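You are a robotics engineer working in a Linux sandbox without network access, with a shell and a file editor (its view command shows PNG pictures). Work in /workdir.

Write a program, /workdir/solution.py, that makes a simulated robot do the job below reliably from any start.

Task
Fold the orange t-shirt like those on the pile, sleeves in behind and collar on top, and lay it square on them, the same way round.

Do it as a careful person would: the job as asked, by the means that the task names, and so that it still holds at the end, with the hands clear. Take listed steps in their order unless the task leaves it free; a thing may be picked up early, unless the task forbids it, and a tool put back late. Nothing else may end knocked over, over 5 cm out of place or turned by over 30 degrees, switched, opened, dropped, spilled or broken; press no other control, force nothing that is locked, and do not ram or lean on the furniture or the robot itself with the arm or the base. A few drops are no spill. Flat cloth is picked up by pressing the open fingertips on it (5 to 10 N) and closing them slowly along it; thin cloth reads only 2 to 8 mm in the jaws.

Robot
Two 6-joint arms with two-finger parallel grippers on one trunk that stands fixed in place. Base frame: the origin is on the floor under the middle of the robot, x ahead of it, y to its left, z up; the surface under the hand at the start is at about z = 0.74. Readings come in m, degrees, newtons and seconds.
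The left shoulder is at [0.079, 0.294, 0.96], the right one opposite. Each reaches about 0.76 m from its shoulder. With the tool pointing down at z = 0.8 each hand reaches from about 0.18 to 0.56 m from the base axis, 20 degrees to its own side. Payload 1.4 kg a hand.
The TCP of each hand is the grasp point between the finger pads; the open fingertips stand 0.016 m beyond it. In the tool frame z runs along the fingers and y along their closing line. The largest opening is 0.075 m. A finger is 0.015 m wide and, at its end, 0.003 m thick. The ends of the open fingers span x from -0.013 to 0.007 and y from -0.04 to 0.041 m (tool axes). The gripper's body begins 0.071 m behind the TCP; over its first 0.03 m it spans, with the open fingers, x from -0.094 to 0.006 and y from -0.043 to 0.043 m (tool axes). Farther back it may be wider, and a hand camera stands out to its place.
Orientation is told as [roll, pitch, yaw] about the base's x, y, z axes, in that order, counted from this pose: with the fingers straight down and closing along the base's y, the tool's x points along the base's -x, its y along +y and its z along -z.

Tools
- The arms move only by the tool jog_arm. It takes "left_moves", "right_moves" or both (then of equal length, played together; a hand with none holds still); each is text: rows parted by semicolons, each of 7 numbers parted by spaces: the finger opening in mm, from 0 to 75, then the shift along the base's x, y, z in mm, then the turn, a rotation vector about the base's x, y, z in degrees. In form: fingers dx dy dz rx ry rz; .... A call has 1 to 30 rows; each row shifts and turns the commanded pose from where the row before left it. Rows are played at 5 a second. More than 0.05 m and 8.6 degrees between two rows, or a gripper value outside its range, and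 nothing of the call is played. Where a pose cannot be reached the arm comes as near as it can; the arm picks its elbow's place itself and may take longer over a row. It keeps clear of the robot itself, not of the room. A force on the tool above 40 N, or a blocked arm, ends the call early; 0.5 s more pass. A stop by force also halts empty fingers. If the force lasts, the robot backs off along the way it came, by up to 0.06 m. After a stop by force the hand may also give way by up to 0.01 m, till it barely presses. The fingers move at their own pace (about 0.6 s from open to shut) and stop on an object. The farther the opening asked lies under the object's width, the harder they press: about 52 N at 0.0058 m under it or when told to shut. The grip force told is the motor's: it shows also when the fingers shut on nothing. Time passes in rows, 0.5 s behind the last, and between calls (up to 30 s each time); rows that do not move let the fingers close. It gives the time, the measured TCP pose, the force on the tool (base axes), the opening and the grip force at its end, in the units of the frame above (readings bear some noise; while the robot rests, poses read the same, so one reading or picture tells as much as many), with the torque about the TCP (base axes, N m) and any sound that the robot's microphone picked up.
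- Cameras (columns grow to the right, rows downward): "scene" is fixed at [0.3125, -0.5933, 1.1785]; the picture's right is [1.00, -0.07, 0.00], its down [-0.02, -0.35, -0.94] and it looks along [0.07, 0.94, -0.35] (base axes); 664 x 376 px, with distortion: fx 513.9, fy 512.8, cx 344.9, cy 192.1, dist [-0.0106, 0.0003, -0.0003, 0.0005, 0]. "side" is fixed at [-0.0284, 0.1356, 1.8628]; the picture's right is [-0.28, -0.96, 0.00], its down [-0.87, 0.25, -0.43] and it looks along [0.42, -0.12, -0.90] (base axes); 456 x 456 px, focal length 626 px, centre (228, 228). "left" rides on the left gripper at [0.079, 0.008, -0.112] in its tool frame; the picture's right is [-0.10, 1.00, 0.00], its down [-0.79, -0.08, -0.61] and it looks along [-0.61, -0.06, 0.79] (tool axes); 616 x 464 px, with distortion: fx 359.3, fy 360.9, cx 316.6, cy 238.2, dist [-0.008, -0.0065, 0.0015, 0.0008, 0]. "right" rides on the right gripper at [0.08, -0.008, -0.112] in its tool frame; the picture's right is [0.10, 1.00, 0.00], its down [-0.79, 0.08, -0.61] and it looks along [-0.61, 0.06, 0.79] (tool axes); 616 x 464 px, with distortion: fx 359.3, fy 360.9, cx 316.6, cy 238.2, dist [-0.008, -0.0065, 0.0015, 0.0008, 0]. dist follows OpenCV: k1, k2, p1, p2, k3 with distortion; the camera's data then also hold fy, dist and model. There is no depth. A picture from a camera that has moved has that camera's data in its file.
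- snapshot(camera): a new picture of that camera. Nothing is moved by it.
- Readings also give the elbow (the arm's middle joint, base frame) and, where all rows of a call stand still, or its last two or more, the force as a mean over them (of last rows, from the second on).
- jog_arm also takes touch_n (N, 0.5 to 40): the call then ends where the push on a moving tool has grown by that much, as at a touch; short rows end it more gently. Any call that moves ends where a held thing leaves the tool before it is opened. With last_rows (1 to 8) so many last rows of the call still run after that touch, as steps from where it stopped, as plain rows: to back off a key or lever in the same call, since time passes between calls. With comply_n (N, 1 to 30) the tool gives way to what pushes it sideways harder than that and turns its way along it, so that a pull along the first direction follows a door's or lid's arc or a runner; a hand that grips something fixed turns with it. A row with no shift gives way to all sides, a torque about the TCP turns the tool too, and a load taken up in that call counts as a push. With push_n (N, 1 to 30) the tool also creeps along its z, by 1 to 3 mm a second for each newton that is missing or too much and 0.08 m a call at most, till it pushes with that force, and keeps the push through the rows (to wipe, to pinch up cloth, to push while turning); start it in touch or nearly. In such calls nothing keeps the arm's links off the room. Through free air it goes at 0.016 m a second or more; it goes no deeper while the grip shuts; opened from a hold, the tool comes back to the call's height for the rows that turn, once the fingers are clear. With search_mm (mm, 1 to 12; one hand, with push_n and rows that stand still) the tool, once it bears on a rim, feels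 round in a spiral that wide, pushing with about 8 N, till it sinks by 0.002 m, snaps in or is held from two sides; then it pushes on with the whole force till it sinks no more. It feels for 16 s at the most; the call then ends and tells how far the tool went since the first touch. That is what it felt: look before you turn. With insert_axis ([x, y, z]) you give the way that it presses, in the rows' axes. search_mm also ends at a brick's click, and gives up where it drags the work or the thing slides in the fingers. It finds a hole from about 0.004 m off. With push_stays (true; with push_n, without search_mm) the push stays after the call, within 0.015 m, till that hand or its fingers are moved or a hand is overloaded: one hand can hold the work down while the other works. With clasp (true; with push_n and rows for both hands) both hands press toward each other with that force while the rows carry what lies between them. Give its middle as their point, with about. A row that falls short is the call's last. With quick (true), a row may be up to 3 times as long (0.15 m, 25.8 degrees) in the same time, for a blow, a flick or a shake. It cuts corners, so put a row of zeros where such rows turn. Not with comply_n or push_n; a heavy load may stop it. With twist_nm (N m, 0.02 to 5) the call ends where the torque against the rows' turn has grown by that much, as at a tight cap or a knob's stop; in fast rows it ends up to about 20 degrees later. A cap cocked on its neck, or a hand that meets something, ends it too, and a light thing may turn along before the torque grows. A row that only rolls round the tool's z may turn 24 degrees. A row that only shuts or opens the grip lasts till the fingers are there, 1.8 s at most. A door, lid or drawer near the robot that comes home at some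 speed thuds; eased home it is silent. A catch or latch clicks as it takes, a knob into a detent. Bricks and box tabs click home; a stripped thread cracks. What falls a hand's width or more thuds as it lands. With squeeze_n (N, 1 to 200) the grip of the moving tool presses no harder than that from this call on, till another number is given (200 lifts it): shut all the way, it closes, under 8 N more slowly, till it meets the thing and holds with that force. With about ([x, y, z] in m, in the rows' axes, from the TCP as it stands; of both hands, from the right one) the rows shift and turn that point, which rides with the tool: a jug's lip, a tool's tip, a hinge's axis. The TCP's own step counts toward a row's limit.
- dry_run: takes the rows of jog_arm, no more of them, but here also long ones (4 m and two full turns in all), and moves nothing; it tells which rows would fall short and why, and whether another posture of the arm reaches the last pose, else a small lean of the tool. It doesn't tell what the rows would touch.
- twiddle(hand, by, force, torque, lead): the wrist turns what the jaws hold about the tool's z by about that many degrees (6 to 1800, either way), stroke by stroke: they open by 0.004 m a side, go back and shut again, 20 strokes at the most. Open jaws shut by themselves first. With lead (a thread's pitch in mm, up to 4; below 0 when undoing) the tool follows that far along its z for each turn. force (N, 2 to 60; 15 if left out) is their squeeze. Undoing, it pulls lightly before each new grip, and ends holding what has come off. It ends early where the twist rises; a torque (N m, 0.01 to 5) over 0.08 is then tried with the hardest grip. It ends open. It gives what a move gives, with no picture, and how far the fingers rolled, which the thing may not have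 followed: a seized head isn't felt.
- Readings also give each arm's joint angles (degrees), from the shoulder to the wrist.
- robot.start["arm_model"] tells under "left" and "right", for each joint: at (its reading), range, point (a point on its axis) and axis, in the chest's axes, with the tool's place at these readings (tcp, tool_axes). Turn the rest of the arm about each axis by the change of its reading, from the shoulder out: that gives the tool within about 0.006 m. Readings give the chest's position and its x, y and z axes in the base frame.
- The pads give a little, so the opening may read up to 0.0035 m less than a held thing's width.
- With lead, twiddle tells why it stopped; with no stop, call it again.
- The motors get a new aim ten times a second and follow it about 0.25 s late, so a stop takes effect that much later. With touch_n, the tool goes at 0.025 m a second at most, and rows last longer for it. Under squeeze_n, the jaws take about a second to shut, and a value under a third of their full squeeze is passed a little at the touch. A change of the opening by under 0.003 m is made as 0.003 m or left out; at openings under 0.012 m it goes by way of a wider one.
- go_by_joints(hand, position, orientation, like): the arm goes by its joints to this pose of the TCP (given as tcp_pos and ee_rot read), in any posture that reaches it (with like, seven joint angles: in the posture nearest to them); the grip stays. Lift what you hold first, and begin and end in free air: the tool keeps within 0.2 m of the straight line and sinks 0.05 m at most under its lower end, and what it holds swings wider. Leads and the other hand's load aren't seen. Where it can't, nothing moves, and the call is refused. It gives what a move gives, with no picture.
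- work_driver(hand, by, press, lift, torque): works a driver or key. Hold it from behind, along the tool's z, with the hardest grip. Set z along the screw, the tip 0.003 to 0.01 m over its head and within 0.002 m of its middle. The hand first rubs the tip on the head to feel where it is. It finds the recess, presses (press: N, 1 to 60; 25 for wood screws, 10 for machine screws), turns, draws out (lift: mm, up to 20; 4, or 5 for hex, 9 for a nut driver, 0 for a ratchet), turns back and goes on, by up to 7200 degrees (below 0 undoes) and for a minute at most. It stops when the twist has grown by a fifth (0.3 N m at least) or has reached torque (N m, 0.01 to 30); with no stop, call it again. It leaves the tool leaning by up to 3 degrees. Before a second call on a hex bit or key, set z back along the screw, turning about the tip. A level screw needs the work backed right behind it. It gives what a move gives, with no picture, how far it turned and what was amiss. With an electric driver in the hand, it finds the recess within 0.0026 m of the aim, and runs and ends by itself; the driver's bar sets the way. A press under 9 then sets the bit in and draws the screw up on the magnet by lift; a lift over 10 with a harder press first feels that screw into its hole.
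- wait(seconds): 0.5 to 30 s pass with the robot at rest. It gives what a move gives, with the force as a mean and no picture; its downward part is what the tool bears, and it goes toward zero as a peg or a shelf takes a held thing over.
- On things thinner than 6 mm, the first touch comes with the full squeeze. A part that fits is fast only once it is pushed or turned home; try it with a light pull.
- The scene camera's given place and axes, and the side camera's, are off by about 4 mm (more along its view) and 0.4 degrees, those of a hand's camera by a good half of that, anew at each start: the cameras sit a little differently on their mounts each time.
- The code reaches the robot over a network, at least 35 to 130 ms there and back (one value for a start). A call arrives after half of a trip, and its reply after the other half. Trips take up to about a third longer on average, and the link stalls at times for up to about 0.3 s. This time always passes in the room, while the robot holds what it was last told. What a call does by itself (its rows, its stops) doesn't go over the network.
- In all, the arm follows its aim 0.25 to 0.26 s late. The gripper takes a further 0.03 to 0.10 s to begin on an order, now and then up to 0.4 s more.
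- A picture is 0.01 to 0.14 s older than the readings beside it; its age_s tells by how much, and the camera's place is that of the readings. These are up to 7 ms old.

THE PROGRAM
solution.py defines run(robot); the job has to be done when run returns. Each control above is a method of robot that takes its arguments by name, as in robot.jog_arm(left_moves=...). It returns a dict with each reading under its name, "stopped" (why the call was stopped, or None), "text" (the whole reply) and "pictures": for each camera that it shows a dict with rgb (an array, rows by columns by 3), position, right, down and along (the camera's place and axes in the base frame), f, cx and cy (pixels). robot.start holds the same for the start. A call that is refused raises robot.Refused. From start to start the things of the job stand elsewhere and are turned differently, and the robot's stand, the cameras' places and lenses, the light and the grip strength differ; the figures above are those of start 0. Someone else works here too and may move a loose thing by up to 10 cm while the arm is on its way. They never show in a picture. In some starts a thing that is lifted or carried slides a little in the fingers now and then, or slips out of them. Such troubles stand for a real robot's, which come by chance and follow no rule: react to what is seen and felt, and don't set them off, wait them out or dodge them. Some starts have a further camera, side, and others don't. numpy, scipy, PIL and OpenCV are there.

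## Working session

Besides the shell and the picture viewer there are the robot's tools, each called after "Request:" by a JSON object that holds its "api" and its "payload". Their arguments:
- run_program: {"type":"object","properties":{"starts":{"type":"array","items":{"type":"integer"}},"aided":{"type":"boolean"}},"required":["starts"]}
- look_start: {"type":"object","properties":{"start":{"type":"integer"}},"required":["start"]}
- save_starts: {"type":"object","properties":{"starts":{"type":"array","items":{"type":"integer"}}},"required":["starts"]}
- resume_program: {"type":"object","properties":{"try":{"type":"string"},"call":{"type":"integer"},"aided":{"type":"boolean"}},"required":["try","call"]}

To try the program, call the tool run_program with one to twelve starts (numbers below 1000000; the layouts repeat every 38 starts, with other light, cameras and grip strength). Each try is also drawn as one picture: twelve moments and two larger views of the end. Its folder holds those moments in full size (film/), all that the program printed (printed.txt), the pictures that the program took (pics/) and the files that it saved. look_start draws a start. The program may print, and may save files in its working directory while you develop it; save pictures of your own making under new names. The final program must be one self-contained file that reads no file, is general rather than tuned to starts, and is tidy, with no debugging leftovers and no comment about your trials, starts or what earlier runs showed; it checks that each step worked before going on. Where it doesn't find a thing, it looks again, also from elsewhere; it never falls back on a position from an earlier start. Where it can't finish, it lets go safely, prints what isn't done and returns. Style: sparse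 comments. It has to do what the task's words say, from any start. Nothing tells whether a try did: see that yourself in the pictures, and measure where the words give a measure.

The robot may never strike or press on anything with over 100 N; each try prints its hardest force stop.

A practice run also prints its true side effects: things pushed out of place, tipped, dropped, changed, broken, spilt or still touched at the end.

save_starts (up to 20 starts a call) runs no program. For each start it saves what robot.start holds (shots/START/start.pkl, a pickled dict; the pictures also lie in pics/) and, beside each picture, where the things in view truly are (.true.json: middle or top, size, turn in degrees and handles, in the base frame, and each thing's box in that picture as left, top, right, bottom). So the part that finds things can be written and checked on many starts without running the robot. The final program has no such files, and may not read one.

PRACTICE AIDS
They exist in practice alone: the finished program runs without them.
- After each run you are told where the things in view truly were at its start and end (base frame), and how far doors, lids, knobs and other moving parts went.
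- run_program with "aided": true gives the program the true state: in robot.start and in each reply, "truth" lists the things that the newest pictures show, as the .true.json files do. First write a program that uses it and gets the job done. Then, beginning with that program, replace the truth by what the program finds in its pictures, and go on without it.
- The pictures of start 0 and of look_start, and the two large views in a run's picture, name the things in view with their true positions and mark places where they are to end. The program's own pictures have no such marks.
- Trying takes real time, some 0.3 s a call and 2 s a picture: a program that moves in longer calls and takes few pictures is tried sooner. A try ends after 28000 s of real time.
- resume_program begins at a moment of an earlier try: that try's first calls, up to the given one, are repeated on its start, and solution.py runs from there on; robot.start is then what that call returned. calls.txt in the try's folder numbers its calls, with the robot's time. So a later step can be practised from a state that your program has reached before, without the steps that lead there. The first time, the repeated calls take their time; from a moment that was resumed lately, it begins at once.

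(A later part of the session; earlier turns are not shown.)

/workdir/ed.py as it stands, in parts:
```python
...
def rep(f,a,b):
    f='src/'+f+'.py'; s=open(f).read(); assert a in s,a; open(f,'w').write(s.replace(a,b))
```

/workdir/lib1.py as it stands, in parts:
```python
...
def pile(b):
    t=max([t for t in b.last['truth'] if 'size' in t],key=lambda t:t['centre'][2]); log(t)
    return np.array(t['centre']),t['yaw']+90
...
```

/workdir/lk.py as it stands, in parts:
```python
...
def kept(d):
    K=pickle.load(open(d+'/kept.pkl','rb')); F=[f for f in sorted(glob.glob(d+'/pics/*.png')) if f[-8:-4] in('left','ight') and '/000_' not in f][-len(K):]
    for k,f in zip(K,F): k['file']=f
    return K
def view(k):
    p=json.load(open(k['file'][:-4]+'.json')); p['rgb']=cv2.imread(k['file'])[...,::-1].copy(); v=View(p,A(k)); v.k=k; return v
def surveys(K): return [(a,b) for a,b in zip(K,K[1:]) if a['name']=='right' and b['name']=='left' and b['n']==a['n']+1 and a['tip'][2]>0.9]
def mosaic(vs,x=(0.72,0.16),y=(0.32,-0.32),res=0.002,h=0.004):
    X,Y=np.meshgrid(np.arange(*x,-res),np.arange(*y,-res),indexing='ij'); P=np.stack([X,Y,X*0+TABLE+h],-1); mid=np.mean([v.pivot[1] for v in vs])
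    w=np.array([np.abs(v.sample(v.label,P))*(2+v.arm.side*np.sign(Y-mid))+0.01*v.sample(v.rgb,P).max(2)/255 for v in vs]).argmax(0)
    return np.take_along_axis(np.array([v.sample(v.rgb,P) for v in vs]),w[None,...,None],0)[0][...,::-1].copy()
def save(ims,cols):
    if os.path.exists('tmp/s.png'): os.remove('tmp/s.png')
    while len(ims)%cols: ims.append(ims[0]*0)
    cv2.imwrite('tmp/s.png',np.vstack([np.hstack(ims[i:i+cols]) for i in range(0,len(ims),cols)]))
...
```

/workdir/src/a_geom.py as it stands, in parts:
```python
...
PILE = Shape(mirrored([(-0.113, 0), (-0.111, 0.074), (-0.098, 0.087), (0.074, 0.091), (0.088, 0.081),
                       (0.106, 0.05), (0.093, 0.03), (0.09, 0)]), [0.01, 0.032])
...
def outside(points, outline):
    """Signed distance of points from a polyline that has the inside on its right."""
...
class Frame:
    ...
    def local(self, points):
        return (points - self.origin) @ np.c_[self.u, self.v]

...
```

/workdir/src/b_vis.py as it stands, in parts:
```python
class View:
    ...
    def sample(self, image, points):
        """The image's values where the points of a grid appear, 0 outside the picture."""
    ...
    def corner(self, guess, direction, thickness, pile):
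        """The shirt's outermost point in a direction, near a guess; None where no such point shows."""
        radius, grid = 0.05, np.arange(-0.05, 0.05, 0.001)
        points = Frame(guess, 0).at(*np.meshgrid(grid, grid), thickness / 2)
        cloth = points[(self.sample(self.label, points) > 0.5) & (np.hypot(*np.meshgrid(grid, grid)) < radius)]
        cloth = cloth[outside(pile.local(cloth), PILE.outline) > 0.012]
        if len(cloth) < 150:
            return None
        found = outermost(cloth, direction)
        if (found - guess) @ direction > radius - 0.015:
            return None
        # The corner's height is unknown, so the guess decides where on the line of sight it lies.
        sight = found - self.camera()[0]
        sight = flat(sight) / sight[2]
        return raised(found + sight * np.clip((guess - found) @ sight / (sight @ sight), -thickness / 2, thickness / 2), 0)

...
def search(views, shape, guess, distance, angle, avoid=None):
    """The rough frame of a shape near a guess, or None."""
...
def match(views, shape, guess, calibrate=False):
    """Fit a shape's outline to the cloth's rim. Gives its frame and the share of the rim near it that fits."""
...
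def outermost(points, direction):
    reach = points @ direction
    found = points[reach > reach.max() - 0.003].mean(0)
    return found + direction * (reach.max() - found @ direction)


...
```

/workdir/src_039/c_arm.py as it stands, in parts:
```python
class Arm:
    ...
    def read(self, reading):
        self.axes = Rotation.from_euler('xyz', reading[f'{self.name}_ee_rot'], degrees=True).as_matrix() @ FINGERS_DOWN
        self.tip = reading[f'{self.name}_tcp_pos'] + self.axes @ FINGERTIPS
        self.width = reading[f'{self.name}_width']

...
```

```bash
cd /workdir && cat src/e_job.py
```

```text
def course(arm, packet, goal):
    """The way of a hand that tows a packet by its point LEAD from the table onto the pile.

    The packet follows like a cart with its axle behind the hand, the nearer the higher the hand is.
    Gives the hand's places and headings, and where the point would come to lie if it were dropped.
    """
    first, last = (toward(frame.yaw + heading_of(LEAD)) for frame in (packet, goal))
    start, end = packet.at(*LEAD) - TRAIL * first, goal.at(*LEAD) - (TRAIL + 0.03) * last
    share = np.linspace(0, 1, 44)[:, None]

    def plan(onward, back):
        axle = ((1 - share)**3 * start + 3 * share * (1 - share)**2 * (start + onward * first)
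                + 3 * share**2 * (1 - share) * (end - back * last) + share**3 * end)
        axle = np.vstack([axle, end + np.outer(shares(6) * 0.03, last)])
        ways = np.gradient(axle, axis=0)
        steps = np.linalg.norm(ways, axis=1)
        ways, run = ways / steps[:, None], np.cumsum(steps) - steps[0]
        stages = [0, 0.05, 0.12, run[-1] - 0.07, run[-1] - 0.02, run[-1]]
        heights = np.interp(run, stages, [0, 0.08, TOW_HEIGHT, TOW_HEIGHT, PILE_TOP + 0.05, PILE_TOP + 0.016])
        places = axle + ways * np.interp(run, stages, TRAIL - np.array([0, 0.025, 0.064, 0.06, 0.02, 0]))[:, None]
        curvature = np.linalg.norm(np.gradient(ways, axis=0), axis=1) / steps * (1 + 0.5 * run / run[-1])
        cost = curvature.max() + 60 * max(0, arm.radius(places).max() - 0.57)
        return cost, places + np.outer(heights, UP), ways, axle + TRAIL * ways

    handles = np.arange(0.06, 0.33, 0.02)
    return min((plan(onward, back) for onward in handles for back in handles), key=lambda choice: choice[0])[1:]


class Job:
    def __init__(self, rig):
        self.rig = rig
        self.shirt = self.packet = self.pile = self.table_edge = self.packet_width = None

    def find_shirt(self, views):
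        guess = self.shirt or Frame(np.array([0.27, 0, 0]), 0)
        for offset in (0, 0.1, -0.1, 0):
            rough = search(views, SHIRT, guess, 0.3, 45) if views else guess
            views = self.rig.survey(rough.at(0.18, 0) if rough else guess.at(0.18, offset))
            rough = search(views, SHIRT, rough or guess, 0.2, 45)
            if rough:
                self.shirt, quality = match(views, SHIRT, rough, calibrate=True)
                note('shirt', self.shirt, quality, [arm.skew for arm in self.rig.arms], error(self.shirt, 'shirt'))  #dev
                if quality > 0.7:
                    return views
            views += self.rig.look_round()
        raise Trouble('the shirt was not found lying flat')

    def find_pile(self):
        guess = self.pile or Frame(np.array([0.42, -0.45, 0]), -10)
        cloth = (self.packet, PILE) if self.packet else (self.shirt, SHIRT)
        for offset in (0, 0, -0.12, 0.12, 0, 0):
            view = self.rig.overlook(guess.at(-0.07, offset), guess.yaw, 0.21)
            rough = search([view], PILE, Frame(guess.origin, 0), 0.25, 45, cloth)
            if rough:
                pile, quality = match([view], PILE, rough)
                note('pile', pile, quality, error(pile, 'pile'))  #dev
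                if quality > 0.8 and np.less(pile.gap(guess), (0.035, 8)).all() and not offset:
                    self.pile = pile
                    return
                guess = pile if quality > 0.6 else rough
        raise Trouble('the pile was not found')

    def sight_pile(self):
        """Find the pile again. Gives its frame as seen from close by, where the arm's own errors cancel."""
        for _ in range(3):
            self.find_pile()
            pile, quality = match([self.rig.overlook(self.pile.at(-0.06, -0.035), self.pile.yaw, 0.1)], PILE, self.pile)
            note('close', pile, quality, error(pile, 'pile'))  #dev
            if quality > 0.6 and np.less(pile.gap(self.pile), (0.03, 6)).all():
                return pile
        raise Trouble('the pile could not be made out from close by')

    def pile_side(self):
        return self.pile.at(*PILE.outline.T)[:, 1].max()

    def cloth(self, middle, height):
        for offset in (0, 0.06, -0.06):
            points = silhouette(self.rig.survey(middle + [offset, 0, 0]), Frame(middle, 0), height, self.pile)
            if points is not None:
                return points
        raise Trouble('the shirt was lost from sight')

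    def prepare(self):
        """Find the things and slide the shirt to where both hands reach all of it."""
        views = self.find_shirt([View(picture, getattr(self.rig, name, None))
                                 for name, picture in self.rig.robot.start['pictures'].items()])
        self.table_edge = table_edge(views + self.rig.look_round(), self.shirt.at(*SHIRT.outline.T)[:, 0].min())
        self.find_pile()
        goal = Frame(np.array([max(0.23, self.table_edge + 0.004), max(0, self.pile_side() + 0.262), 0]), 2)
        note('edge', self.table_edge, 'goal', goal)  #dev
        for distance, angle in ((0.012, 3), (0.02, 4), (0.025, 5), (0.03, 6), (0.03, 6)):
            if np.less(self.shirt.gap(goal), (distance, angle)).all():
                return
            drag(self.rig, self.shirt, goal)
            self.shirt = goal
            self.find_shirt([])
        raise Trouble('the shirt could not be slid within reach')

    def fold_hem(self, arm, corner):
        rig, shirt = self.rig, self.shirt
        out, axes = arm.side * shirt.v, pointed(upright(shirt.yaw), -shirt.u, 8)
        held = pinch(rig, arm, corner, out, EDGE_GRIP, self.pile, axes, 0.018 * shirt.u)
        if held is None:
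            return
        end = shirt.at(0.018, arm.side * (2 * HALF_WIDTH - 0.14))

        def pose(tip, roll, opening=0):
            rolled = pointed(axes, out, roll)
            return arm.pose(tip, rolled, opening, rolled[:, 1])

        if carry(rig, {arm: [pose(tip, 27 * share - 5) for share, tip in arc(held, end, 0.018, 12)]}):
            rig.play({arm: [pose(end - out * inward + UP * height, roll, 0.024) for inward, height, roll in (
                (0, 0.018, 22), (0, 0.018, 22), (0.008, 0.019, 22), (0.016, 0.02, 22), (0.025, 0.021, 22),
                (0.025, 0.045, 16), (0.025, 0.07, 10))]})

    def fold_in(self, arm, corner, end):
        """Lay a corner that lies outside the fold line onto the shirt's back, and stroke it flat."""
        rig, shirt = self.rig, self.shirt
        out = arm.side * shirt.v
        held = pinch(rig, arm, corner, out, EDGE_GRIP, self.pile)
        if held is None:
            return

        def pose(tip, roll, opening=0):
            rolled = pointed(upright(shirt.yaw), out, roll)
            return arm.pose(tip, rolled, opening, rolled[:, 1])

        if carry(rig, {arm: [pose(tip, 20 * share - 5) for share, tip in arc(held, end, 0.02, 20)]}):
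            rig.play({arm: [pose(end - out * inward + UP * height, roll, opening) for inward, height, roll, opening in (
                (0.004, 0.02, 13, 0.008), (0.008, 0.02, 12, 0.016), (0.012, 0.02, 10, 0.024), (0.018, 0.012, 8, 0.024),
                (0.028, 0.008, 4, 0.024), (0.04, 0.008, 0, 0.024), (0.04, 0.008, 0, 0.024), (0.045, 0.023, 0, 0.024),
                (0.04, 0.045, 0, 0.024), (0.025, 0.08, 0, 0.024))]})

    def fold_side(self, arm):
        shirt, other = self.shirt, self.rig.left if arm is self.rig.right else self.rig.right
        out = arm.side * shirt.v
        self.rig.park(other)
        self.fold_hem(arm, shirt.at(0, arm.side * 0.1665))
        for _ in range(5):
            cloth = self.cloth(shirt.at(0.2, 0), 0.005)
            u, v = (shirt.local(cloth) * [1, arm.side]).T
            note('profile', arm.name, [v[abs(u - a) < 0.01].max(initial=0) for a in (0.02, 0.1, 0.2, 0.3, 0.38)], v.max(), u[v.argmax()])  #dev
            if v.max() < HALF_WIDTH + 0.035:
                return
            self.rig.park(other)
            corner = outermost(cloth, out)
            if v[u < 0.06].max(initial=0) > HALF_WIDTH + 0.04:
                self.fold_hem(arm, outermost(cloth[u < 0.1], unit(out - shirt.u)))
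            elif v.max() > 0.19:
                self.fold_in(arm, corner, shirt.at(0.336, arm.side * (2 * HALF_WIDTH - 0.223)))
            else:
                self.fold_in(arm, corner, corner - out * (2 * (v.max() - HALF_WIDTH) - EDGE_GRIP.depth))
        raise Trouble(f'the {arm.name} side could not be folded in')

    def fold_sides(self):
        self.fold_side(self.rig.right)
        shirt, quality = match([self.rig.look(arm) for arm in self.rig.arms], Shape(SHIRT.outline[:11], SHIRT.heights),
                               self.shirt)
        note('left half', shirt, quality, shirt.gap(self.shirt))  #dev
        if quality > 0.6:
            self.shirt = shirt
        self.fold_side(self.rig.left)

    def fold_half(self):
        """Bring the shoulders over to the hem, which turns the chest and the collar up."""
        rig = self.rig
        middle = self.shirt.at(0.22, 0)
        for attempt in range(5):
            cloth = self.cloth(middle, 0.006)
            frame, size = box(cloth, 0)
            middle = frame.origin
            note('strip', frame, size)  #dev
            if size[0] < 0.3:
                self.packet = Frame(middle, frame.yaw + 180)
                return
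            aside = frame.at(0.19, 0)[1]
            if abs(aside) > 0.03 + 0.01 * attempt:
                arm, other = rig.arms[::1 if aside < 0 else -1]
                rig.park(other)
                shove(rig, arm, frame.at(0.05, 0), frame.at(0.05, -0.7 * aside), 7)
                continue
            u, v = frame.local(cloth).T
            self.bring_over(Frame(frame.at(np.percentile(u[abs(v) < 0.07], 0.5), 0), frame.yaw), cloth)
        raise Trouble('the shirt could not be folded in half')

    def bring_over(self, strip, cloth):
        rig = self.rig
        rig.travel({arm: arm.pose(strip.at(0.3, arm.side * 0.17, 0.11), upright(strip.yaw - arm.side * 32), 0.03)
                    for arm in rig.arms})
        paths, ends = {}, {}
        for arm in rig.arms:
            out = toward(strip.yaw + arm.side * 58)
            held = pinch(rig, arm, outermost(cloth, out) + 0.008 * len(paths) * strip.u, out, SHOULDER_GRIP, self.pile)
            if held is None:
                return let_go(rig, *rig.arms)
            end = strip.at(0.032, strip.local(held)[1] + arm.side * 0.004 + 0.006)
            axes = pointed(pointed(upright(strip.yaw - arm.side * 90), -arm.side * strip.v, 26), strip.u, 5)
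            paths[arm] = [arm.pose(tip, blend(arm.aim.axes, axes, share), 0) for share, tip in arc(held, end, 0.028, 26)]
            ends[arm] = [Pose(end - strip.u * onward + UP * height, axes, opening) for onward, height, opening in (
                (0.003, 0.028, 0.01), (0.007, 0.028, 0.018), (0.012, 0.028, 0.024), (0.02, 0.022, 0.024),
                (0.032, 0.022, 0.024), (0.04, 0.032, 0.024), (0.04, 0.07, 0.024), (0.02, 0.11, 0.024))]
        if carry(rig, paths):
            rig.play(ends)

    def turn_packet(self):
        """Spin the packet till the corner that it is towed by points ahead and to the right. Gives its points."""
        rig = self.rig
        spot = np.array([max(0.37, self.table_edge + 0.15), max(-0.06, self.pile_side() + 0.2), 0])
        even_arc = 2 * (heading_of(self.pile.origin - spot) - heading_of(LEAD)) - self.pile.yaw
        goal = min((Frame(spot, yaw) for yaw in range(88, 121, 4)),
                   key=lambda frame: abs(frame.yaw - even_arc) + 3000 * max(0, rig.right.radius(frame.at(*LEAD)) - 0.47))
        for _ in range(4):
            rig.park(rig.left)
            shove(rig, rig.right, self.packet.origin, goal.origin, 7, wrapped(goal.yaw - self.packet.yaw) / 0.85)
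            cloth = self.cloth(goal.origin, 0.012)
            self.packet, (_, self.packet_width) = box(cloth, goal.yaw)
            note('packet', self.packet, _, self.packet_width, error(self.packet, 'packet'))  #dev
            if np.less(self.packet.gap(goal), (0.05, 22)).all():
                return cloth
        raise Trouble('the folded shirt could not be turned')

    def tow(self, cloth, pile):
        """Draw the packet onto the pile by a corner of its fold. False if that corner wasn't got hold of."""
        rig, arm = self.rig, self.rig.right

        def take(corner, way):
            return pinch(rig, arm, corner, way, PACKET_GRIP, pile, upright(heading_of(way) + 90))

        def pose(tip, way, tilt=20, opening=0):
            return arm.pose(tip, pointed(upright(heading_of(way) + 90), -way, tilt), opening)

        way = toward(self.packet.yaw + heading_of(LEAD))
        held = take(outermost(cloth, way), way)
        if held is None:
            return False
        packet = Frame(self.packet.origin + held - self.packet.at(*LEAD), self.packet.yaw)
        places, ways, drops = course(arm, packet, pile)
        path, done = list(map(pose, places, ways)), 1
        for _ in range(4):
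            rig.play({arm: path[done:] + path[-1:]}, 0.02)
            done = progress(arm, path)
            if np.linalg.norm(drops[done] - drops[-1]) < 0.025:
                break
            note('SLIP')  #dev
            if not arm.holds():
                on_pile = outside(pile.local(drops[done:done + 1]), PILE.outline)[0] < 0.01
                corner = raised(drops[done] + ways[done] * PACKET_GRIP.depth, PILE_TOP if on_pile else 0)
                if take(corner, ways[done]) is None:
                    raise Trouble('the folded shirt slipped from the hand')
        else:
            raise Trouble('the folded shirt could not be drawn onto the pile')
        rig.settle({arm: places[-1]}, 0.004)
        peek(rig, arm)  #dev
        end, way = arm.aim.tip, ways[-1]
        rig.play({arm: [pose(end + way * onward + UP * height, way, tilt, opening) for onward, height, tilt, opening in (
            (0, 0, 20, 0.012), (0.004, 0.002, 20, 0.022), (0.012, 0.003, 20, 0.026), (0.022, 0.004, 20, 0.026),
            (0.035, 0.006, 14, 0.026), (0.05, 0.02, 8, 0.026), (0.05, 0.05, 0, 0.026), (0.03, 0.09, 0, 0.026))]})
        return True

    def stack(self):
        for _ in range(3):
            cloth = self.turn_packet()
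            self.rig.park(self.rig.left)
            if self.tow(cloth, self.sight_pile()):
                return
        raise Trouble('the folded shirt could not be got hold of')

    def offsets(self):
        """How far the shirt lies to the left on the pile, near each of its ends, told from what juts out."""
        edges = {}
        for side in (1, -1):
            view = self.rig.overlook(self.pile.at(-0.07, side * 0.095), self.pile.yaw, 0.2)
            edges[side] = np.array([view.side_edge(self.pile, u, side) for u in ENDS])
            note('edges', side, edges[side], stacked())  #dev
            if edges[side].min() < 0.04:
                raise Trouble('the shirt and the pile are not where they should be')
        flush = max(0.091, self.packet_width / 2)
        return np.maximum(edges[1], flush) - np.maximum(edges[-1], flush)

    def square(self):
        """Slide the shirt on the pile till nothing juts out."""
        offsets = self.offsets()
        for limit in (0.008, 0.009, 0.011, 0.013):
            if abs(offsets).max() < limit:
                return
            u = np.average(ENDS, weights=offsets ** 2)
            aside = np.interp(u, ENDS, offsets)
            start = self.pile.at(u, np.clip(aside - np.copysign(0.03, aside), -0.04, 0.04), PILE_TOP + 0.006)
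            shove(self.rig, self.rig.right, start, start - self.pile.v * (aside + np.copysign(0.008, aside)), 12)
            offsets = self.offsets()
        if abs(offsets).max() > 0.02:
            raise Trouble('the shirt still juts out over the pile')


def run(robot):
    rig = Rig(robot)
    job = Job(rig)
    steps = [(job.prepare, 'bringing the shirt within reach'), (job.fold_sides, 'folding the sleeves in'),
             (job.fold_half, 'folding the shirt in half'), (job.stack, 'laying it on the pile'),
             (job.square, 'squaring it with the pile')]
    steps = staged(job, steps)  #dev
    try:
        while steps:
            steps[0][0]()
            steps.pop(0)
    except (Trouble, robot.Refused) as trouble:
        print(f'Stopped, because {trouble}. Not done: ' + ', '.join(name for _, name in steps))
        let_go(rig, *rig.arms)
    inspect(job)  #dev
    rig.park(*rig.arms)
```

```bash
cd /workdir && for s in 19 31 32; do echo == $s; grep '^#' runs/045_start$s/log.txt | cut -c1-170 | head -70; done
```

```text
== 19
# shirt <0.249 0.071 12.5> 0.995 [[2.714 -0.290 -0.768] [-1.832 2.084 1.411]] err [-0.4  7.3 -0.5]
# pile <0.400 -0.348 4.3> 0.989 err [ 1.5 -7.3  1.3]
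# pile <0.402 -0.345 3.2> 0.978 err [ 3.8 -4.3  0.2]
# edge 0.175 goal <0.230 0.012 2.0>
# spots [[0.080 -0.120] [0.310 0.040]]
# hover 0.939 [0.005 0.340]
# shirt <0.235 0.019 0.5> 0.997 [[3.296 -0.222 -0.317] [-1.860 1.853 1.874]] err [-4.9  8.9 -0.9]
# STAGE 1 call 21 {'centre': [0.469, 0.016, 0.742], 'corners': [[0.238, 0.177, 0.742], [0.242, -0.156, 0.742], [0.588, -0.23, 0.742], [0.576, 0.27, 0.743]], 'top_z': 0.74
# corner right [0.236 -0.147 0.740] [0.239 -0.148 0.740]
# profile right [0.084 0.099 0.122 0.231 0.160] 0.233 0.290
# corner right [0.526 -0.211 0.740] None
# profile right [0.086 0.099 0.122 0.231 0.156] 0.231 0.294
# corner right [0.527 -0.209 0.740] None
# profile right [0.086 0.099 0.120 0.231 0.158] 0.231 0.292
# corner right [0.527 -0.209 0.740] None
# profile right [0.084 0.099 0.120 0.231 0.158] 0.231 0.292
# corner right [0.526 -0.209 0.740] None
# profile right [0.086 0.099 0.122 0.231 0.158] 0.231 0.294
# corner right [0.527 -0.209 0.740] None
# END {'name': 'orange t-shirt', 'centre': [0.463, 0.023, 0.744], 'corners': [[0.231, 0.171, 0.742], [0.242, -0.074, 0.75], [0.68, -0.038, 0.742], [0.564, 0.276, 0.743]],
== 31
# shirt <0.274 0.053 7.1> 0.988 [[4.390 0.353 -0.542] [-1.124 0.757 -1.944]] err [ 0.9  3.8 -0.3]
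# pile <0.443 -0.396 15.4> 0.964 err [  1.  -14.6   0.4]
# pile <0.443 -0.390 16.0> 0.969 err [ 3.  -9.2  1. ]
# edge 0.227 goal <0.231 0.000 2.0>
# spots [[0.080 -0.120] [0.310 0.040]]
# hover 0.895 [0.005 0.143]
# shirt <0.235 0.007 -0.2> 0.893 [[5.624 -0.785 0.488] [-1.698 0.660 -0.542]] err [-6.1  8.  -1.4]
# STAGE 1 call 23 {'centre': [0.469, 0.003, 0.742], 'corners': [[0.243, 0.165, 0.742], [0.239, -0.167, 0.742], [0.586, -0.241, 0.742], [0.576, 0.256, 0.742]], 'top_z': 0.
# corner right [0.234 -0.160 0.740] [0.236 -0.159 0.740]
# MISS
# corner right [0.236 -0.159 0.740] [0.234 -0.159 0.740]
# MISS
# corner right [0.234 -0.159 0.740] [0.232 -0.161 0.740]
# profile right [0.093 0.106 0.124 0.236 0.161] 0.236 0.287
# corner right [0.527 -0.230 0.740] None
# profile right [0.095 0.104 0.122 0.236 0.159] 0.236 0.289
# corner right [0.525 -0.230 0.740] None
# profile right [0.095 0.104 0.124 0.234 0.161] 0.234 0.289
# corner right [0.528 -0.228 0.740] None
# profile right [0.095 0.104 0.122 0.234 0.161] 0.234 0.289
# corner right [0.527 -0.228 0.740] None
# profile right [0.095 0.104 0.122 0.234 0.159] 0.234 0.289
# corner right [0.528 -0.228 0.740] None
# END {'name': 'orange t-shirt', 'centre': [0.457, 0.002, 0.744], 'corners': [[0.228, 0.154, 0.742], [0.232, -0.103, 0.746], [0.674, -0.057, 0.742], [0.559, 0.256, 0.743]
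== 32
# shirt <0.220 -0.088 -8.0> 0.995 [[-3.535 -1.469 2.978] [3.342 -1.824 -3.935]] err [ 2.4 -4.2 -0.6]
# pile <0.426 -0.508 24.1> 0.917 err [ 3.8 13.5 -1.9]
# pile <0.433 -0.515 25.5> 0.950 err [ 6.6  4.3 -0.5]
# edge 0.173 goal <0.230 0.000 2.0>
# spots [[0.080 -0.040] [0.310 0.120]]
# hover 0.991 [0.003 0.466]
# shirt <0.228 0.001 -0.6> 0.912 [[-2.702 -1.501 2.838] [2.894 -0.863 -2.512]] err [-3.9 -0.1 -1.8]
# STAGE 1 call 20 {'centre': [0.459, 0.007, 0.742], 'corners': [[0.233, 0.165, 0.742], [0.231, -0.162, 0.742], [0.573, -0.243, 0.742], [0.57, 0.261, 0.742]], 'top_z': 0.7
# corner right [0.226 -0.165 0.740] [0.228 -0.165 0.740]
# profile right [0.088 0.093 0.170 0.239 0.146] 0.241 0.281
# corner right [0.509 -0.243 0.740] [0.508 -0.237 0.740]
# profile right [0.090 0.089 0.090 0.089 0.100] 0.100 0.371
# left half <0.225 -0.010 -1.1> 0.849 [0.012 0.509]
# corner left [0.229 0.156 0.740] [0.223 0.150 0.740]
# profile left [0.095 0.110 0.132 0.244 0.183] 0.244 0.307
# corner left [0.537 0.228 0.740] [0.536 0.241 0.740]
# profile left [0.095 0.096 0.088 0.080 0.077] 0.096 0.094
# STAGE 2 call 78 {'centre': [0.458, -0.008, 0.747], 'corners': [[0.222, -0.079, 0.742], [0.635, -0.119, 0.749], [0.655, 0.07, 0.743], [0.237, 0.087, 0.745]], 'top_z': 0.
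# strip <0.443 -0.016 -5.5> [0.430 0.184]
# shove [0.002 0.024 0.000] [-0.005 -0.001 0.034]
# strip <0.451 -0.004 -2.0> [0.431 0.181]
# corner right [0.635 -0.107 0.740] [0.631 -0.102 0.740]
# corner left [0.672 0.070 0.740] [0.678 0.079 0.740]
# STOP [] stopped in row 2 (left hand): the force on the tool passed its limit at 40 N (the readings are from after the stop); the commanded pose is now the measured one
# SLIP
# strip <0.412 -0.023 -10.0> [0.387 0.186]
# shove [0.007 0.039 0.000] [-0.007 -0.005 0.034]
# strip <0.423 0.005 2.0> [0.371 0.185]
# corner right [0.601 -0.071 0.740] [0.596 -0.066 0.740]
# corner left [0.482 0.095 0.740] [0.485 0.091 0.740]
# strip <0.294 0.017 17.0> [0.180 0.205]
# STAGE 3 call 157 {'centre': [0.305, 0.016, 0.76], 'corners': [[0.192, 0.075, 0.748], [0.233, -0.095, 0.742], [0.406, -0.004, 0.759], [0.308, 0.122, 0.759]], 'top_z': 0.
# shove [0.076 -0.077 0.000] [-0.008 -0.005 0.021]
# packet <0.340 -0.038 128.0> 0.203 0.192 err [   0.6  -10.6 -125.7]
# shove [0.030 -0.022 0.000] [-0.010 -0.004 0.025]
# packet <0.346 -0.045 128.0> 0.222 0.193 err [  -2.9  -15.1 -123.6]
# shove [0.024 -0.015 0.000] [-0.010 -0.003 0.028]
# packet <0.350 -0.050 128.0> 0.233 0.196 err [  -9.4  -15.  -124.8]
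# shove [0.020 -0.010 0.000] [-0.011 -0.006 0.026]
# packet <0.354 -0.057 126.5> 0.239 0.199 err [ -11.8  -15.5 -119.4]
# END {'name': 'orange t-shirt', 'centre': [0.363, -0.074, 0.756], 'corners': [[0.215, 0.003, 0.742], [0.373, -0.192, 0.746], [0.485, -0.077, 0.759], [0.368, 0.085, 0.748
```

```bash
cd /workdir && cat lk.py dev.py ev.py | head -230
```

```text
# rectified mosaics of kept hand views:  python3 lk.py RUN cols "selector" "x=,y=,res=,h="
import sys,glob,pickle,json,os
exec(open('src/a_geom.py').read()); exec(open('src/b_vis.py').read())
class A:
    def __init__(s,k): s.name=k['name']; s.side=1 if s.name=='left' else -1; s.base=np.array([0.06,0.3*s.side,0.74]); s.skew=k['skew']; s.doubt=1; s.tip=k['tip']; s.axes=k['axes']
    def hinges(s):
        n=unit(np.cross(UP,s.tip-s.base)); z=s.axes[:,2]; return np.array([n,unit(np.cross(n,z)),z])
def dirs(a): return sum([sorted(glob.glob(f'runs/{x}' if '_' in x else f'runs/{x}_*'),key=lambda d:int(d.split('start')[1].split('_')[0])) for x in a.split(',')],[])
def kept(d):
    K=pickle.load(open(d+'/kept.pkl','rb')); F=[f for f in sorted(glob.glob(d+'/pics/*.png')) if f[-8:-4] in('left','ight') and '/000_' not in f][-len(K):]
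    for k,f in zip(K,F): k['file']=f
    return K
def view(k):
    p=json.load(open(k['file'][:-4]+'.json')); p['rgb']=cv2.imread(k['file'])[...,::-1].copy(); v=View(p,A(k)); v.k=k; return v
def surveys(K): return [(a,b) for a,b in zip(K,K[1:]) if a['name']=='right' and b['name']=='left' and b['n']==a['n']+1 and a['tip'][2]>0.9]
def mosaic(vs,x=(0.72,0.16),y=(0.32,-0.32),res=0.002,h=0.004):
    X,Y=np.meshgrid(np.arange(*x,-res),np.arange(*y,-res),indexing='ij'); P=np.stack([X,Y,X*0+TABLE+h],-1); mid=np.mean([v.pivot[1] for v in vs])
    w=np.array([np.abs(v.sample(v.label,P))*(2+v.arm.side*np.sign(Y-mid))+0.01*v.sample(v.rgb,P).max(2)/255 for v in vs]).argmax(0)
    return np.take_along_axis(np.array([v.sample(v.rgb,P) for v in vs]),w[None,...,None],0)[0][...,::-1].copy()
def save(ims,cols):
    if os.path.exists('tmp/s.png'): os.remove('tmp/s.png')
    while len(ims)%cols: ims.append(ims[0]*0)
    cv2.imwrite('tmp/s.png',np.vstack([np.hstack(ims[i:i+cols]) for i in range(0,len(ims),cols)]))
def tag(im,t): cv2.putText(im,t,(3,13),0,0.45,(0,110,0),1,cv2.LINE_AA); return im
if __name__=='__main__':
    a=sys.argv[1:]; kw=eval('dict('+(a[3] if len(a)>3 else '')+')'); ims=[]
    for d in dirs(a[0]):
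        S=surveys(kept(d))
        for p in eval('S'+a[2]): ims.append(tag(mosaic([view(k) for k in p],**kw),f"{d[14:]} #{p[0]['n']}"))
    save(ims,int(a[1]))


import pickle, traceback
KEPT, LAST = [], {}
def fmt(x):
    if isinstance(x, Frame): return f'<{x.origin[0]:.3f} {x.origin[1]:.3f} {x.yaw:.1f}>'
    if isinstance(x, (list, tuple, np.ndarray)): return '[' + ' '.join(fmt(v) for v in x) + ']'
    if isinstance(x, (float, np.floating)): return f'{x:.3f}'
    return str(x)
def note(*a):
    with open('log.txt', 'a') as f: print('#', *map(fmt, a), file=f)
def trace(rig, paths, r):
    with open('log.txt', 'a') as f:
        import sys
        who = [sys._getframe(i).f_code.co_name for i in (2, 3)]
        for arm in paths:
            print(LAST['n'], r['time_s'], *who, arm.name[0], fmt(arm.aim.tip), 'err', ((arm.tip - arm.aim.tip) * 1000).round().astype(int), np.round(r[arm.name + '_ee_rot']).astype(int), 'F', np.round(r[arm.name + '_contact_force']).astype(int), 'w', arm.width, file=f)
        bad = [k + str(v) for k, v in r.items() if 'out of reach' in k]
        if bad or r['stopped']: print('# STOP', bad, r['stopped'], file=f)
def keep(arm, r):
    KEPT.append(dict(n=LAST['n'], name=arm.name, tip=arm.tip, axes=arm.axes, skew=arm.skew, truth=r.get('truth')))
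    for t in r.get('truth') or []:
        if 'own_corners' in t: LAST['shirt'] = t
    p = [t for t in r.get('truth') or [] if 'size' in t and 'own_corners' not in t]
    if p: LAST['pile'] = max(p, key=lambda t: t['centre'][2])
def peek(rig, arm): rig.look(arm)
def error(f, what):
    t = LAST.get('pile' if what == 'pile' else 'shirt')
    if not t: return ''
    if what == 'pile': T = Frame(np.array(t['centre']), t['yaw'] + 90)
    else:
        c = np.array(t['own_corners']); o = (c[0] + c[1]) / 2
        T = Frame(o, heading_of(t['neck'] - o)) if what == 'shirt' else Frame(np.array(t['centre']), heading_of(np.array(t['neck']) - t['centre']))
    return 'err ' + str(np.r_[T.local(f.origin) * 1000, wrapped(f.yaw - T.yaw)].round(1))
def stacked():
    s, p = LAST.get('shirt'), LAST.get('pile')
    if not s or not p: return ''
    f = Frame(np.array(p['centre']), p['yaw'] + 90); C = f.local(np.array(s['corners'])) * 1000
    C = np.array([C[(C @ k).argmax()] for k in ([-1, -1], [-1, 1], [1, 1], [1, -1])])
    return 'TRUE c ' + fmt((f.local(np.array(s['centre'])) * 1000).astype(int)) + ' NR NL FL FR ' + fmt(C.astype(int)) + ' pile ' + fmt(f)
def staged(job, steps):
    if RESUME:
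        for k, v in RESUME['job'].items():
            setattr(job, k, Frame(np.array(v[1]), v[2]) if isinstance(v, list) and v[0] == 'F' else Shape(np.array(v[1]), v[2]) if isinstance(v, list) else v)
        for arm, s in zip(job.rig.arms, RESUME['skew']): arm.skew, arm.doubt = np.array(s), 1.0
    def wrap(i, f):
        def g():
            f()
            st = {k: ['F', v.origin.round(4).tolist(), float(v.yaw)] if isinstance(v, Frame) else ['S', v.outline.round(4).tolist(), v.heights] if isinstance(v, Shape) else None if v is None else float(v) for k, v in vars(job).items() if k != 'rig'}
            with open('state.txt', 'a') as o: print(dict(stage=i + 1, call=LAST['n'], job=st, skew=[a.skew.round(2).tolist() for a in job.rig.arms]), file=o)
            note('STAGE', i + 1, 'call', LAST['n'], {k: v for k, v in LAST.get('shirt', {}).items() if k != 'name'})
        return g
    return [(wrap(i, f), n) for i, (f, n) in enumerate(steps)][RESUME['stage'] if RESUME else 0:UNTIL]
def inspect(job):
    if UNTIL < 5 or not job.pile: return
    rig, p = job.rig, job.pile
    rig.overlook(p.at(-0.07, 0), p.yaw, 0.21)
    for s in (-1, 1):
        rig.travel({rig.right: rig.right.pose(p.at(-0.04, s * 0.11, 0.17), upright(np.clip(p.yaw - s * 65, rig.right.bearing(p.origin) - 75, rig.right.bearing(p.origin) + 75)), 0.075)}, 0.14); rig.look(rig.right)
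    note('END', LAST.get('shirt'), LAST.get('pile'))
class Counted:
    def __init__(s, r):
        s.r, s.Refused, s.start = r, r.Refused, dict(r.start)
        s.start.setdefault('arm_model', MODEL); s.start.setdefault('pictures', {})
        if RESUME: s.start['pictures'] = dict(scene=0)
        LAST['n'] = RESUME['call'] if RESUME else 0
    def __getattr__(s, k):
        def call(**kw):
            LAST['n'] += 1; return getattr(s.r, k)(**kw)
        return call
main = run
def run(robot):
    try: main(Counted(robot))
    except Exception as e:
        note(traceback.format_exc()); print('ERR', repr(e)[:200])
    pickle.dump(KEPT, open('kept.pkl', 'wb'))
from lk import *
np.set_printoptions(precision=0,suppress=True,linewidth=200)
R=[]
for d in dirs(sys.argv[1]):
    L=open(d+'/log.txt').read().splitlines(); e=[l for l in L if l.startswith('# END')]
    if not e: print(d,'no end'); continue
    s,p=eval(e[0][6:].replace('} {','},{').replace('} None','},None')); f=Frame(np.array(p['centre']),p['yaw']+90)
    C=f.local(np.array(s['corners']))*1000; C=np.array([C[(C@k).argmax()] for k in ([-1,-1],[-1,1],[1,1],[1,-1])])
    near=np.degrees(np.arctan2(C[0,0]-C[1,0],C[1,1]-C[0,1])); side=np.degrees(np.arctan2(*(C[2]+C[3]-C[0]-C[1])[::-1]))
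    pe=[l for l in L if l.startswith(('# pile','# close'))][-1].split('err')[-1]; c=f.local(np.array(s['centre']))*1000; nk=f.local(np.array(s['neck']))*1000
    ev=[l[2:6] for l in L if l.startswith(('# MISS','# SLIP','# STOP','# UNRE'))]
    print(d[14:].ljust(3),'c',c,'NR',C[0],'NL',C[1],'FL',C[2],'FR',C[3],'neck',nk,'yaw %.0f %.0f'%(near,side),'top %.0f'%((s['top_z']-0.782)*1000),'pe',pe,*set(ev))
    R.append(np.r_[c,C.ravel(),nk,near,side])
print('mean',np.mean(R,0)); print('sd  ',np.std(R,0))
```

```bash
cd /workdir && cat > v1.py <<'E'
from lk import *
ims=[]
for d,idx in (('runs/045_start19',-6),('runs/045_start31',-6)):
    K=kept(d)
    c=[k for k in K if k['name']=='right' and k['tip'][2]<0.82]
    k=c[-1]; print(k['n'],k['tip'])
    v=view(k); ims.append(v.rgb[...,::-1].copy())
    m=mosaic([v],x=(0.65,0.418),y=(-0.08,-0.388),res=0.0005,h=0.0025)
    ims.append(cv2.resize(m,(616,464)))
save(ims,2)
E
python3 v1.py
```

```text
62 [ 0.52907429 -0.20157256  0.79549529]
81 [ 0.52800653 -0.22066157  0.79485977]
```

View /workdir/tmp/s.png

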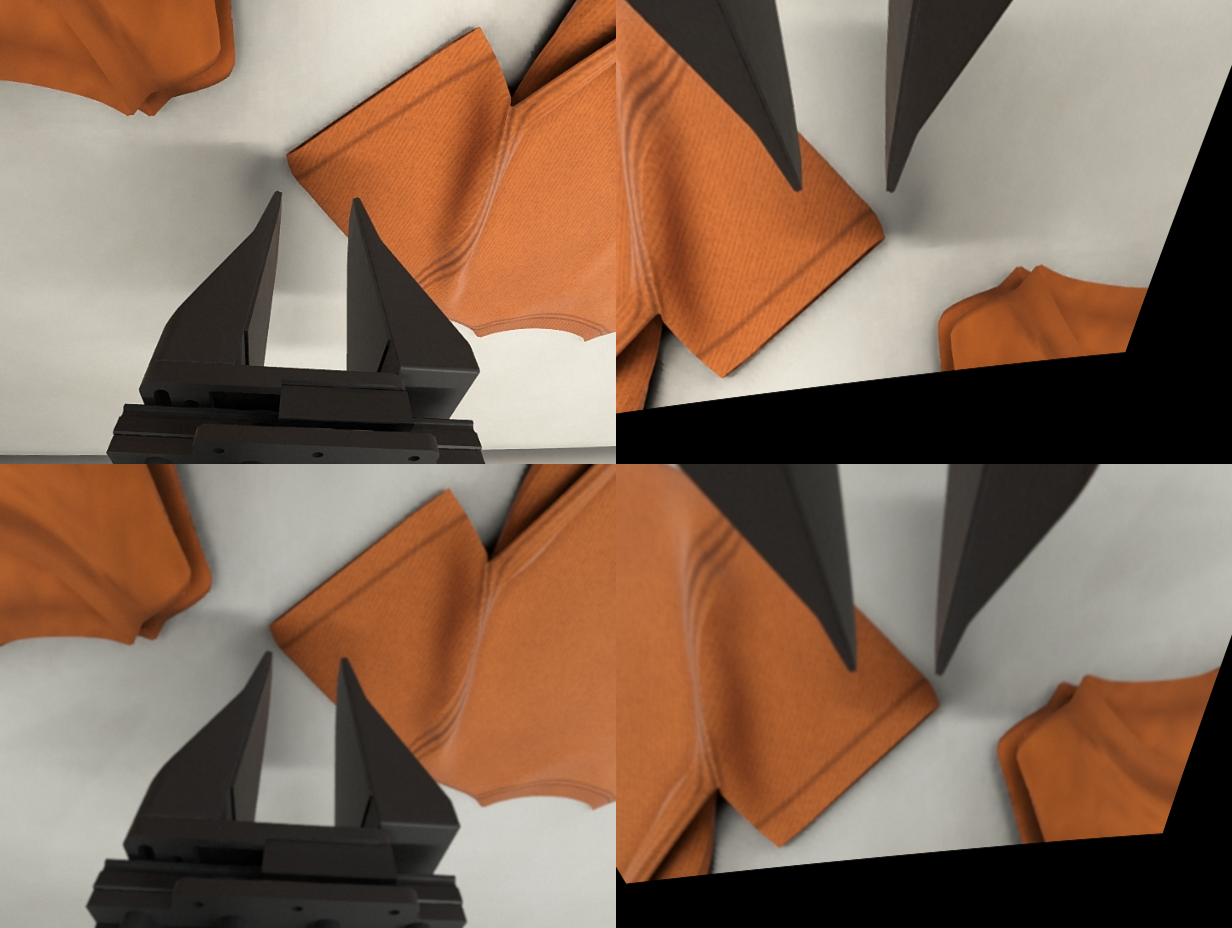

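```bash
cd /workdir && cat > p.py <<'E'
from ed import *
rep('b_vis', '''        cloth = points[(self.sample(self.label, points) > 0.5) & (np.hypot(*np.meshgrid(grid, grid)) < radius)]
        cloth = cloth[outside(pile.local(cloth), PILE.outline) > 0.012]
        if len(cloth) < 150:
            return None
        found = outermost(cloth, direction)
''', '''        mask = (self.sample(self.label, points) > 0.5) & (np.hypot(*np.meshgrid(grid, grid)) < radius)
        mask[mask] = outside(pile.local(points[mask]), PILE.outline) > 0.012
        count, patches = cv2.connectedComponents(mask.astype(np.uint8))
        sizes = np.bincount(patches[mask], minlength=count)
        if sizes.max() < 150:
            return None
        found = outermost(points[patches == sizes.argmax()], direction)
''')
E
cat ed.py; python3 p.py; grep -n -B14 -A8 'STOP' runs/045_start32/log.txt | cut -c1-150
```

```text
def sub(f,a,b,new):
    f='src/'+f+'.py'; s=open(f).read(); i=s.index(a); j=s.index(b,i) if b else len(s); open(f,'w').write(s[:i]+new+s[j:])
def rep(f,a,b):
    f='src/'+f+'.py'; s=open(f).read(); assert a in s,a; open(f,'w').write(s.replace(a,b))
100-96 144.0 settle pinch r [0.622 -0.087 0.766] err [ 4 -4  8] [  4 -33  30] F [1 0 1] w 0.033
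101-97 144.8 settle pinch r [0.622 -0.088 0.766] err [ 4 -2  9] [  4 -34  30] F [2 0 1] w 0.033
102-98 145.5 settle pinch r [0.623 -0.090 0.766] err [3 0 8] [  4 -33  30] F [2 1 2] w 0.033
103-99 146.3 settle pinch r [0.623 -0.091 0.766] err [1 0 6] [  4 -33  30] F [2 1 1] w 0.033
104-100 149.0 go pinch r [0.623 -0.091 0.719] err [ 8  2 22] [  4 -35  30] F [-1  0  5] w 0.033
105-102 151.5 pinch bring_over r [0.615 -0.078 0.718] err [19  0 23] [  4 -37  30] F [6 0 4] w 0.0032
106-103 152.2 pinch bring_over r [0.618 -0.079 0.740] err [15  1  1] [  4 -37  30] F [1 0 0] w 0.0032
107-104 154.4 travel pinch l [0.666 0.061 0.790] err [-4  9  0] [ -4 -44 -34] F [-3  1  0] w 0.0304
108-# corner left [0.672 0.070 0.740] [0.678 0.079 0.740]
109-106 155.6 go pinch l [0.672 0.070 0.766] err [ 2 -3 17] [ -4 -47 -35] F [1 0 2] w 0.0304
110-107 156.4 settle pinch l [0.670 0.073 0.766] err [ 0 -4  7] [ -4 -46 -35] F [ 4 -1  1] w 0.0304
111-108 157.2 settle pinch l [0.672 0.074 0.766] err [-1 -4  8] [ -4 -46 -34] F [0 0 1] w 0.0304
112-109 159.9 go pinch l [0.672 0.074 0.719] err [ 3 -4 41] [ -6 -47 -34] F [-15   4  12] w 0.0301
113-111 160.9 pinch bring_over l [0.663 0.061 0.718] err [17  9 46] [ -5 -48 -34] F [1 0 3] w 0.0238
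114:# STOP [] stopped in row 2 (left hand): the force on the tool passed its limit at 40 N (the readings are from after the stop); the commanded pose 
115-112 161.7 pinch bring_over l [0.663 0.057 0.740] err [15 10 21] [ -4 -49 -34] F [5 1 6] w 0.0
116-113 167.7 carry bring_over r [0.266 -0.065 0.768] err [13  4  6] [ -6 -29  90] F [1 0 2] w 0.0029
117-113 167.7 carry bring_over l [0.271 0.081 0.768] err [ 0 -1  0] [  5 -26 -94] F [1 0 2] w 0.0
118-# SLIP
119-114 173.2 carry bring_over r [0.605 -0.079 0.754] err [3 6 3] [  4 -35  34] F [-7 -3  0] w 0.0029
120-115 175.0 let_go carry r [0.605 -0.079 0.754] err [3 7 4] [  4 -35  34] F [1 0 0] w 0.0238
121-115 175.0 let_go carry l [0.271 0.081 0.768] err [ 0 -2  0] [  5 -26 -94] F [0 0 2] w 0.024
122-116 176.4 go let_go r [0.605 -0.079 0.814] err [  7   5 -15] [  4 -35  33] F [-1  0 -2] w 0.0238
```

```bash
cd /workdir && cat > v2.py <<'E'
import glob,re,numpy as np
from scipy.spatial.transform import Rotation as R
out=[]
for f in sorted(glob.glob('runs/0[34]*_*/log.txt')):
    L=open(f).read().splitlines()
    sk=None
    for i,l in enumerate(L):
        if l.startswith('# shirt'):
            m=re.search(r'\[\[(.*?)\] \[(.*?)\]\]',l); sk={'r':float(m[1].split()[0]),'l':float(m[2].split()[0])}
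        m=re.match(r'\d+ [\d.]+ go pinch (.) \[(.*?)\] err \[(.*?)\] \[(.*?)\] F \[(.*?)\]',l)
        if m:
            a,e,r,F=(np.array(m[k].split(),float) for k in (2,3,4,5))
            if a[2]<0.735 and a[0]>0.55:
                ax=R.from_euler('xyz',r,degrees=True).as_matrix()@np.diag([-1,1,-1.])
                nxt=[x for x in L[i+1:i+4] if not x.startswith('#')][0]
                out.append((round(ax[2]@[0.082,0,-0.128]*1000),round(np.degrees(np.arccos(-ax[2,2]))),round(a[2]*1000+e[2]-740),m[1],sk and round(sk[m[1]],1),f[5:-8],int(F[2]),nxt.split()[-1]))
for o in sorted(out)[:45]: print(*o)
E
python3 v2.py
```

```text
6 55 18 l 2.0 038_start8 9 0.0019
6 56 27 l 2.0 044_start17 9 0.0034
17 51 9 r 0.7 039_start37 6 0.0036
17 51 19 l 2.4 045_start28 6 0.0022
17 52 32 l 5.3 039_start37 8 0.0025
18 51 19 l 2.0 039_start3 7 0.0025
18 51 23 l 2.3 044_start36 6 0.0024
18 51 27 l 4.1 039_start4 7 0.0022
19 50 13 r -0.1 032_start6 6 0.0
19 50 18 l 1.6 039_start5 6 0.003
19 50 21 l 3.6 038_start9 10 0.0019
19 50 22 l 3.7 044_start4 7 0.003
19 50 22 l 3.9 045_start4 7 0.003
21 50 19 l 1.4 039_start6 6 0.0029
22 49 6 l -1.4 039_start12 6 0.0032
22 49 17 r 1.7 044_start19 5 0.0026
22 49 18 l 1.5 033_start35 7 0.0034
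22 49 20 l 3.4 038_start14 8 0.0035
23 49 17 l 0.1 039_start10 7 0.0027
25 48 13 l 0.5 038_start0 5 0.0032
25 48 20 l 3.4 033_start14 6 0.0035
25 48 20 r 3.1 044_start36 6 0.0028
27 47 15 l 1.3 032_start3 6 0.0025
27 47 19 r 2.3 045_start25 8 0.0033
27 47 20 l 2.9 045_start32 12 0.0238
30 46 14 l 1.3 033_start7 6 0.0035
30 46 14 l 1.5 038_start20 7 0.0038
30 46 14 l 1.6 033_start20 5 0.0038
30 46 18 r 3.0 045_start29 7 0.0025
30 46 19 l 3.6 033_start9 9 0.0036
30 46 20 l 3.0 045_start17 8 0.0021
30 46 21 r 3.9 039_start2 12 0.0277
32 45 1 l -5.1 045_start21 4 0.0034
32 45 12 r -0.1 032_start6 5 0.0022
35 44 12 l -0.6 039_start1 6 0.003
35 44 14 l 0.7 044_start13 6 0.0031
35 44 14 l 1.3 033_start3 7 0.0037
35 44 14 r 1.7 044_start15 6 0.0027
35 44 16 l 1.7 038_start35 7 0.0031
35 44 19 r 4.4 045_start26 7 0.004
37 43 0 l -4.5 045_start26 4 0.0032
37 43 5 r -3.0 044_start13 4 0.0027
37 43 10 l 0.4 032_start0 6 0.0018
37 43 12 l -0.2 033_start10 5 0.0031
37 43 19 r 3.4 033_start2 12 0.0017
```

```bash
cd /workdir && cat > v1.py <<'E'
from lk import *
ims=[]
K=kept('runs/045_start32')
for n in (105,110):
    k=[k for k in K if k['n']==n][0]; ims.append(view(k).rgb[...,::-1].copy())
S=surveys(K)
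print([p[0]['n'] for p in S])
p=[p for p in S if p[0]['n']<100][-1]
ims.append(cv2.resize(mosaic([view(k) for k in p],x=(0.9,0.2),y=(0.46,-0.46),res=0.0015),(616,464)))
ims.append(cv2.resize(cv2.imread('runs/045_start32/pics/000_scene.png'),(616,464)))
save(ims,2)
E
python3 v1.py; ls runs/045_start32 runs/045_start32/film; grep -n -B3 -A3 'STOP' runs/039_start2/log.txt | cut -c1-150
```

```text
[2, 19, 33, 48, 50, 64, 77, 80, 90, 118, 131, 156, 169, 182, 195, 208]
runs/045_start32:
calls.txt
film
film.png
kept.pkl
log.txt
pics
printed.txt
solution.py
state.txt

runs/045_start32/film:
00_0s.png
01_17s.png
02_40s.png
03_57s.png
04_81s.png
05_99s.png
06_127s.png
07_151s.png
08_195s.png
09_233s.png
10_293s.png
11_334s.png
95-93 133.5 settle pinch r [0.652 -0.032 0.766] err [ 3 -4 10] [  4 -45  38] F [-1  0  2] w 0.033
96-94 136.3 go pinch r [0.652 -0.032 0.719] err [10  0 42] [  4 -46  38] F [-13  -6  12] w 0.0328
97-96 137.2 pinch bring_over r [0.642 -0.019 0.718] err [ 24 -14  46] [  4 -47  38] F [6 2 2] w 0.0277
98:# STOP [] stopped in row 2 (right hand): the force on the tool passed its limit at 40 N (the readings are from after the stop); the commanded pose 
99-97 138.5 pinch bring_over r [0.643 -0.024 0.740] err [20 -1 24] [  3 -50  40] F [7 1 4] w 0.0008
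100-98 140.6 travel pinch l [0.653 0.101 0.790] err [ 0  4 20] [ -4 -38 -27] F [2 0 2] w 0.033
101-# corner left [0.657 0.110 0.740] [0.651 0.102 0.740]
--
105-104 147.8 pinch bring_over l [0.640 0.078 0.740] err [12  2  8] [ -4 -39 -27] F [ 7 -1  0] w 0.0028
106-105 153.4 carry bring_over r [0.269 -0.067 0.768] err [15  4 10] [ -4 -22  94] F [ 2  1 -1] w 0.0008
107-105 153.4 carry bring_over l [0.258 0.042 0.768] err [13 -3 26] [  4 -21 -84] F [ 3 -2  0] w 0.0025
108:# STOP ['right hand out of reach, approached as far as the arm canrow 25 (row 25: the arm would meet the other arm; short by 0.004 m and 0.0 degre
109-# SLIP
110-106 154.4 carry bring_over l [0.625 0.077 0.755] err [-347  -35   34] [  6 -22 -83] F [-2 -1  0] w 0.0025
111:# STOP ['left hand out of reach, approached as far as the arm canrow 2 (row 2: the arm would meet the other arm; short by 0.006 m and 1.0 degrees)
112-107 155.7 let_go carry r [0.284 -0.063 0.778] err [3 0 0] [ -5 -21  95] F [ 2  2 -1] w 0.0238
113-107 155.7 let_go carry l [0.278 0.042 0.789] err [1 1 0] [  6 -21 -83] F [-2  1  1] w 0.0235
114-108 157.3 go let_go r [0.284 -0.063 0.838] err [-3 -4 -8] [ -4 -21  95] F [ 0  0 -3] w 0.0238
```

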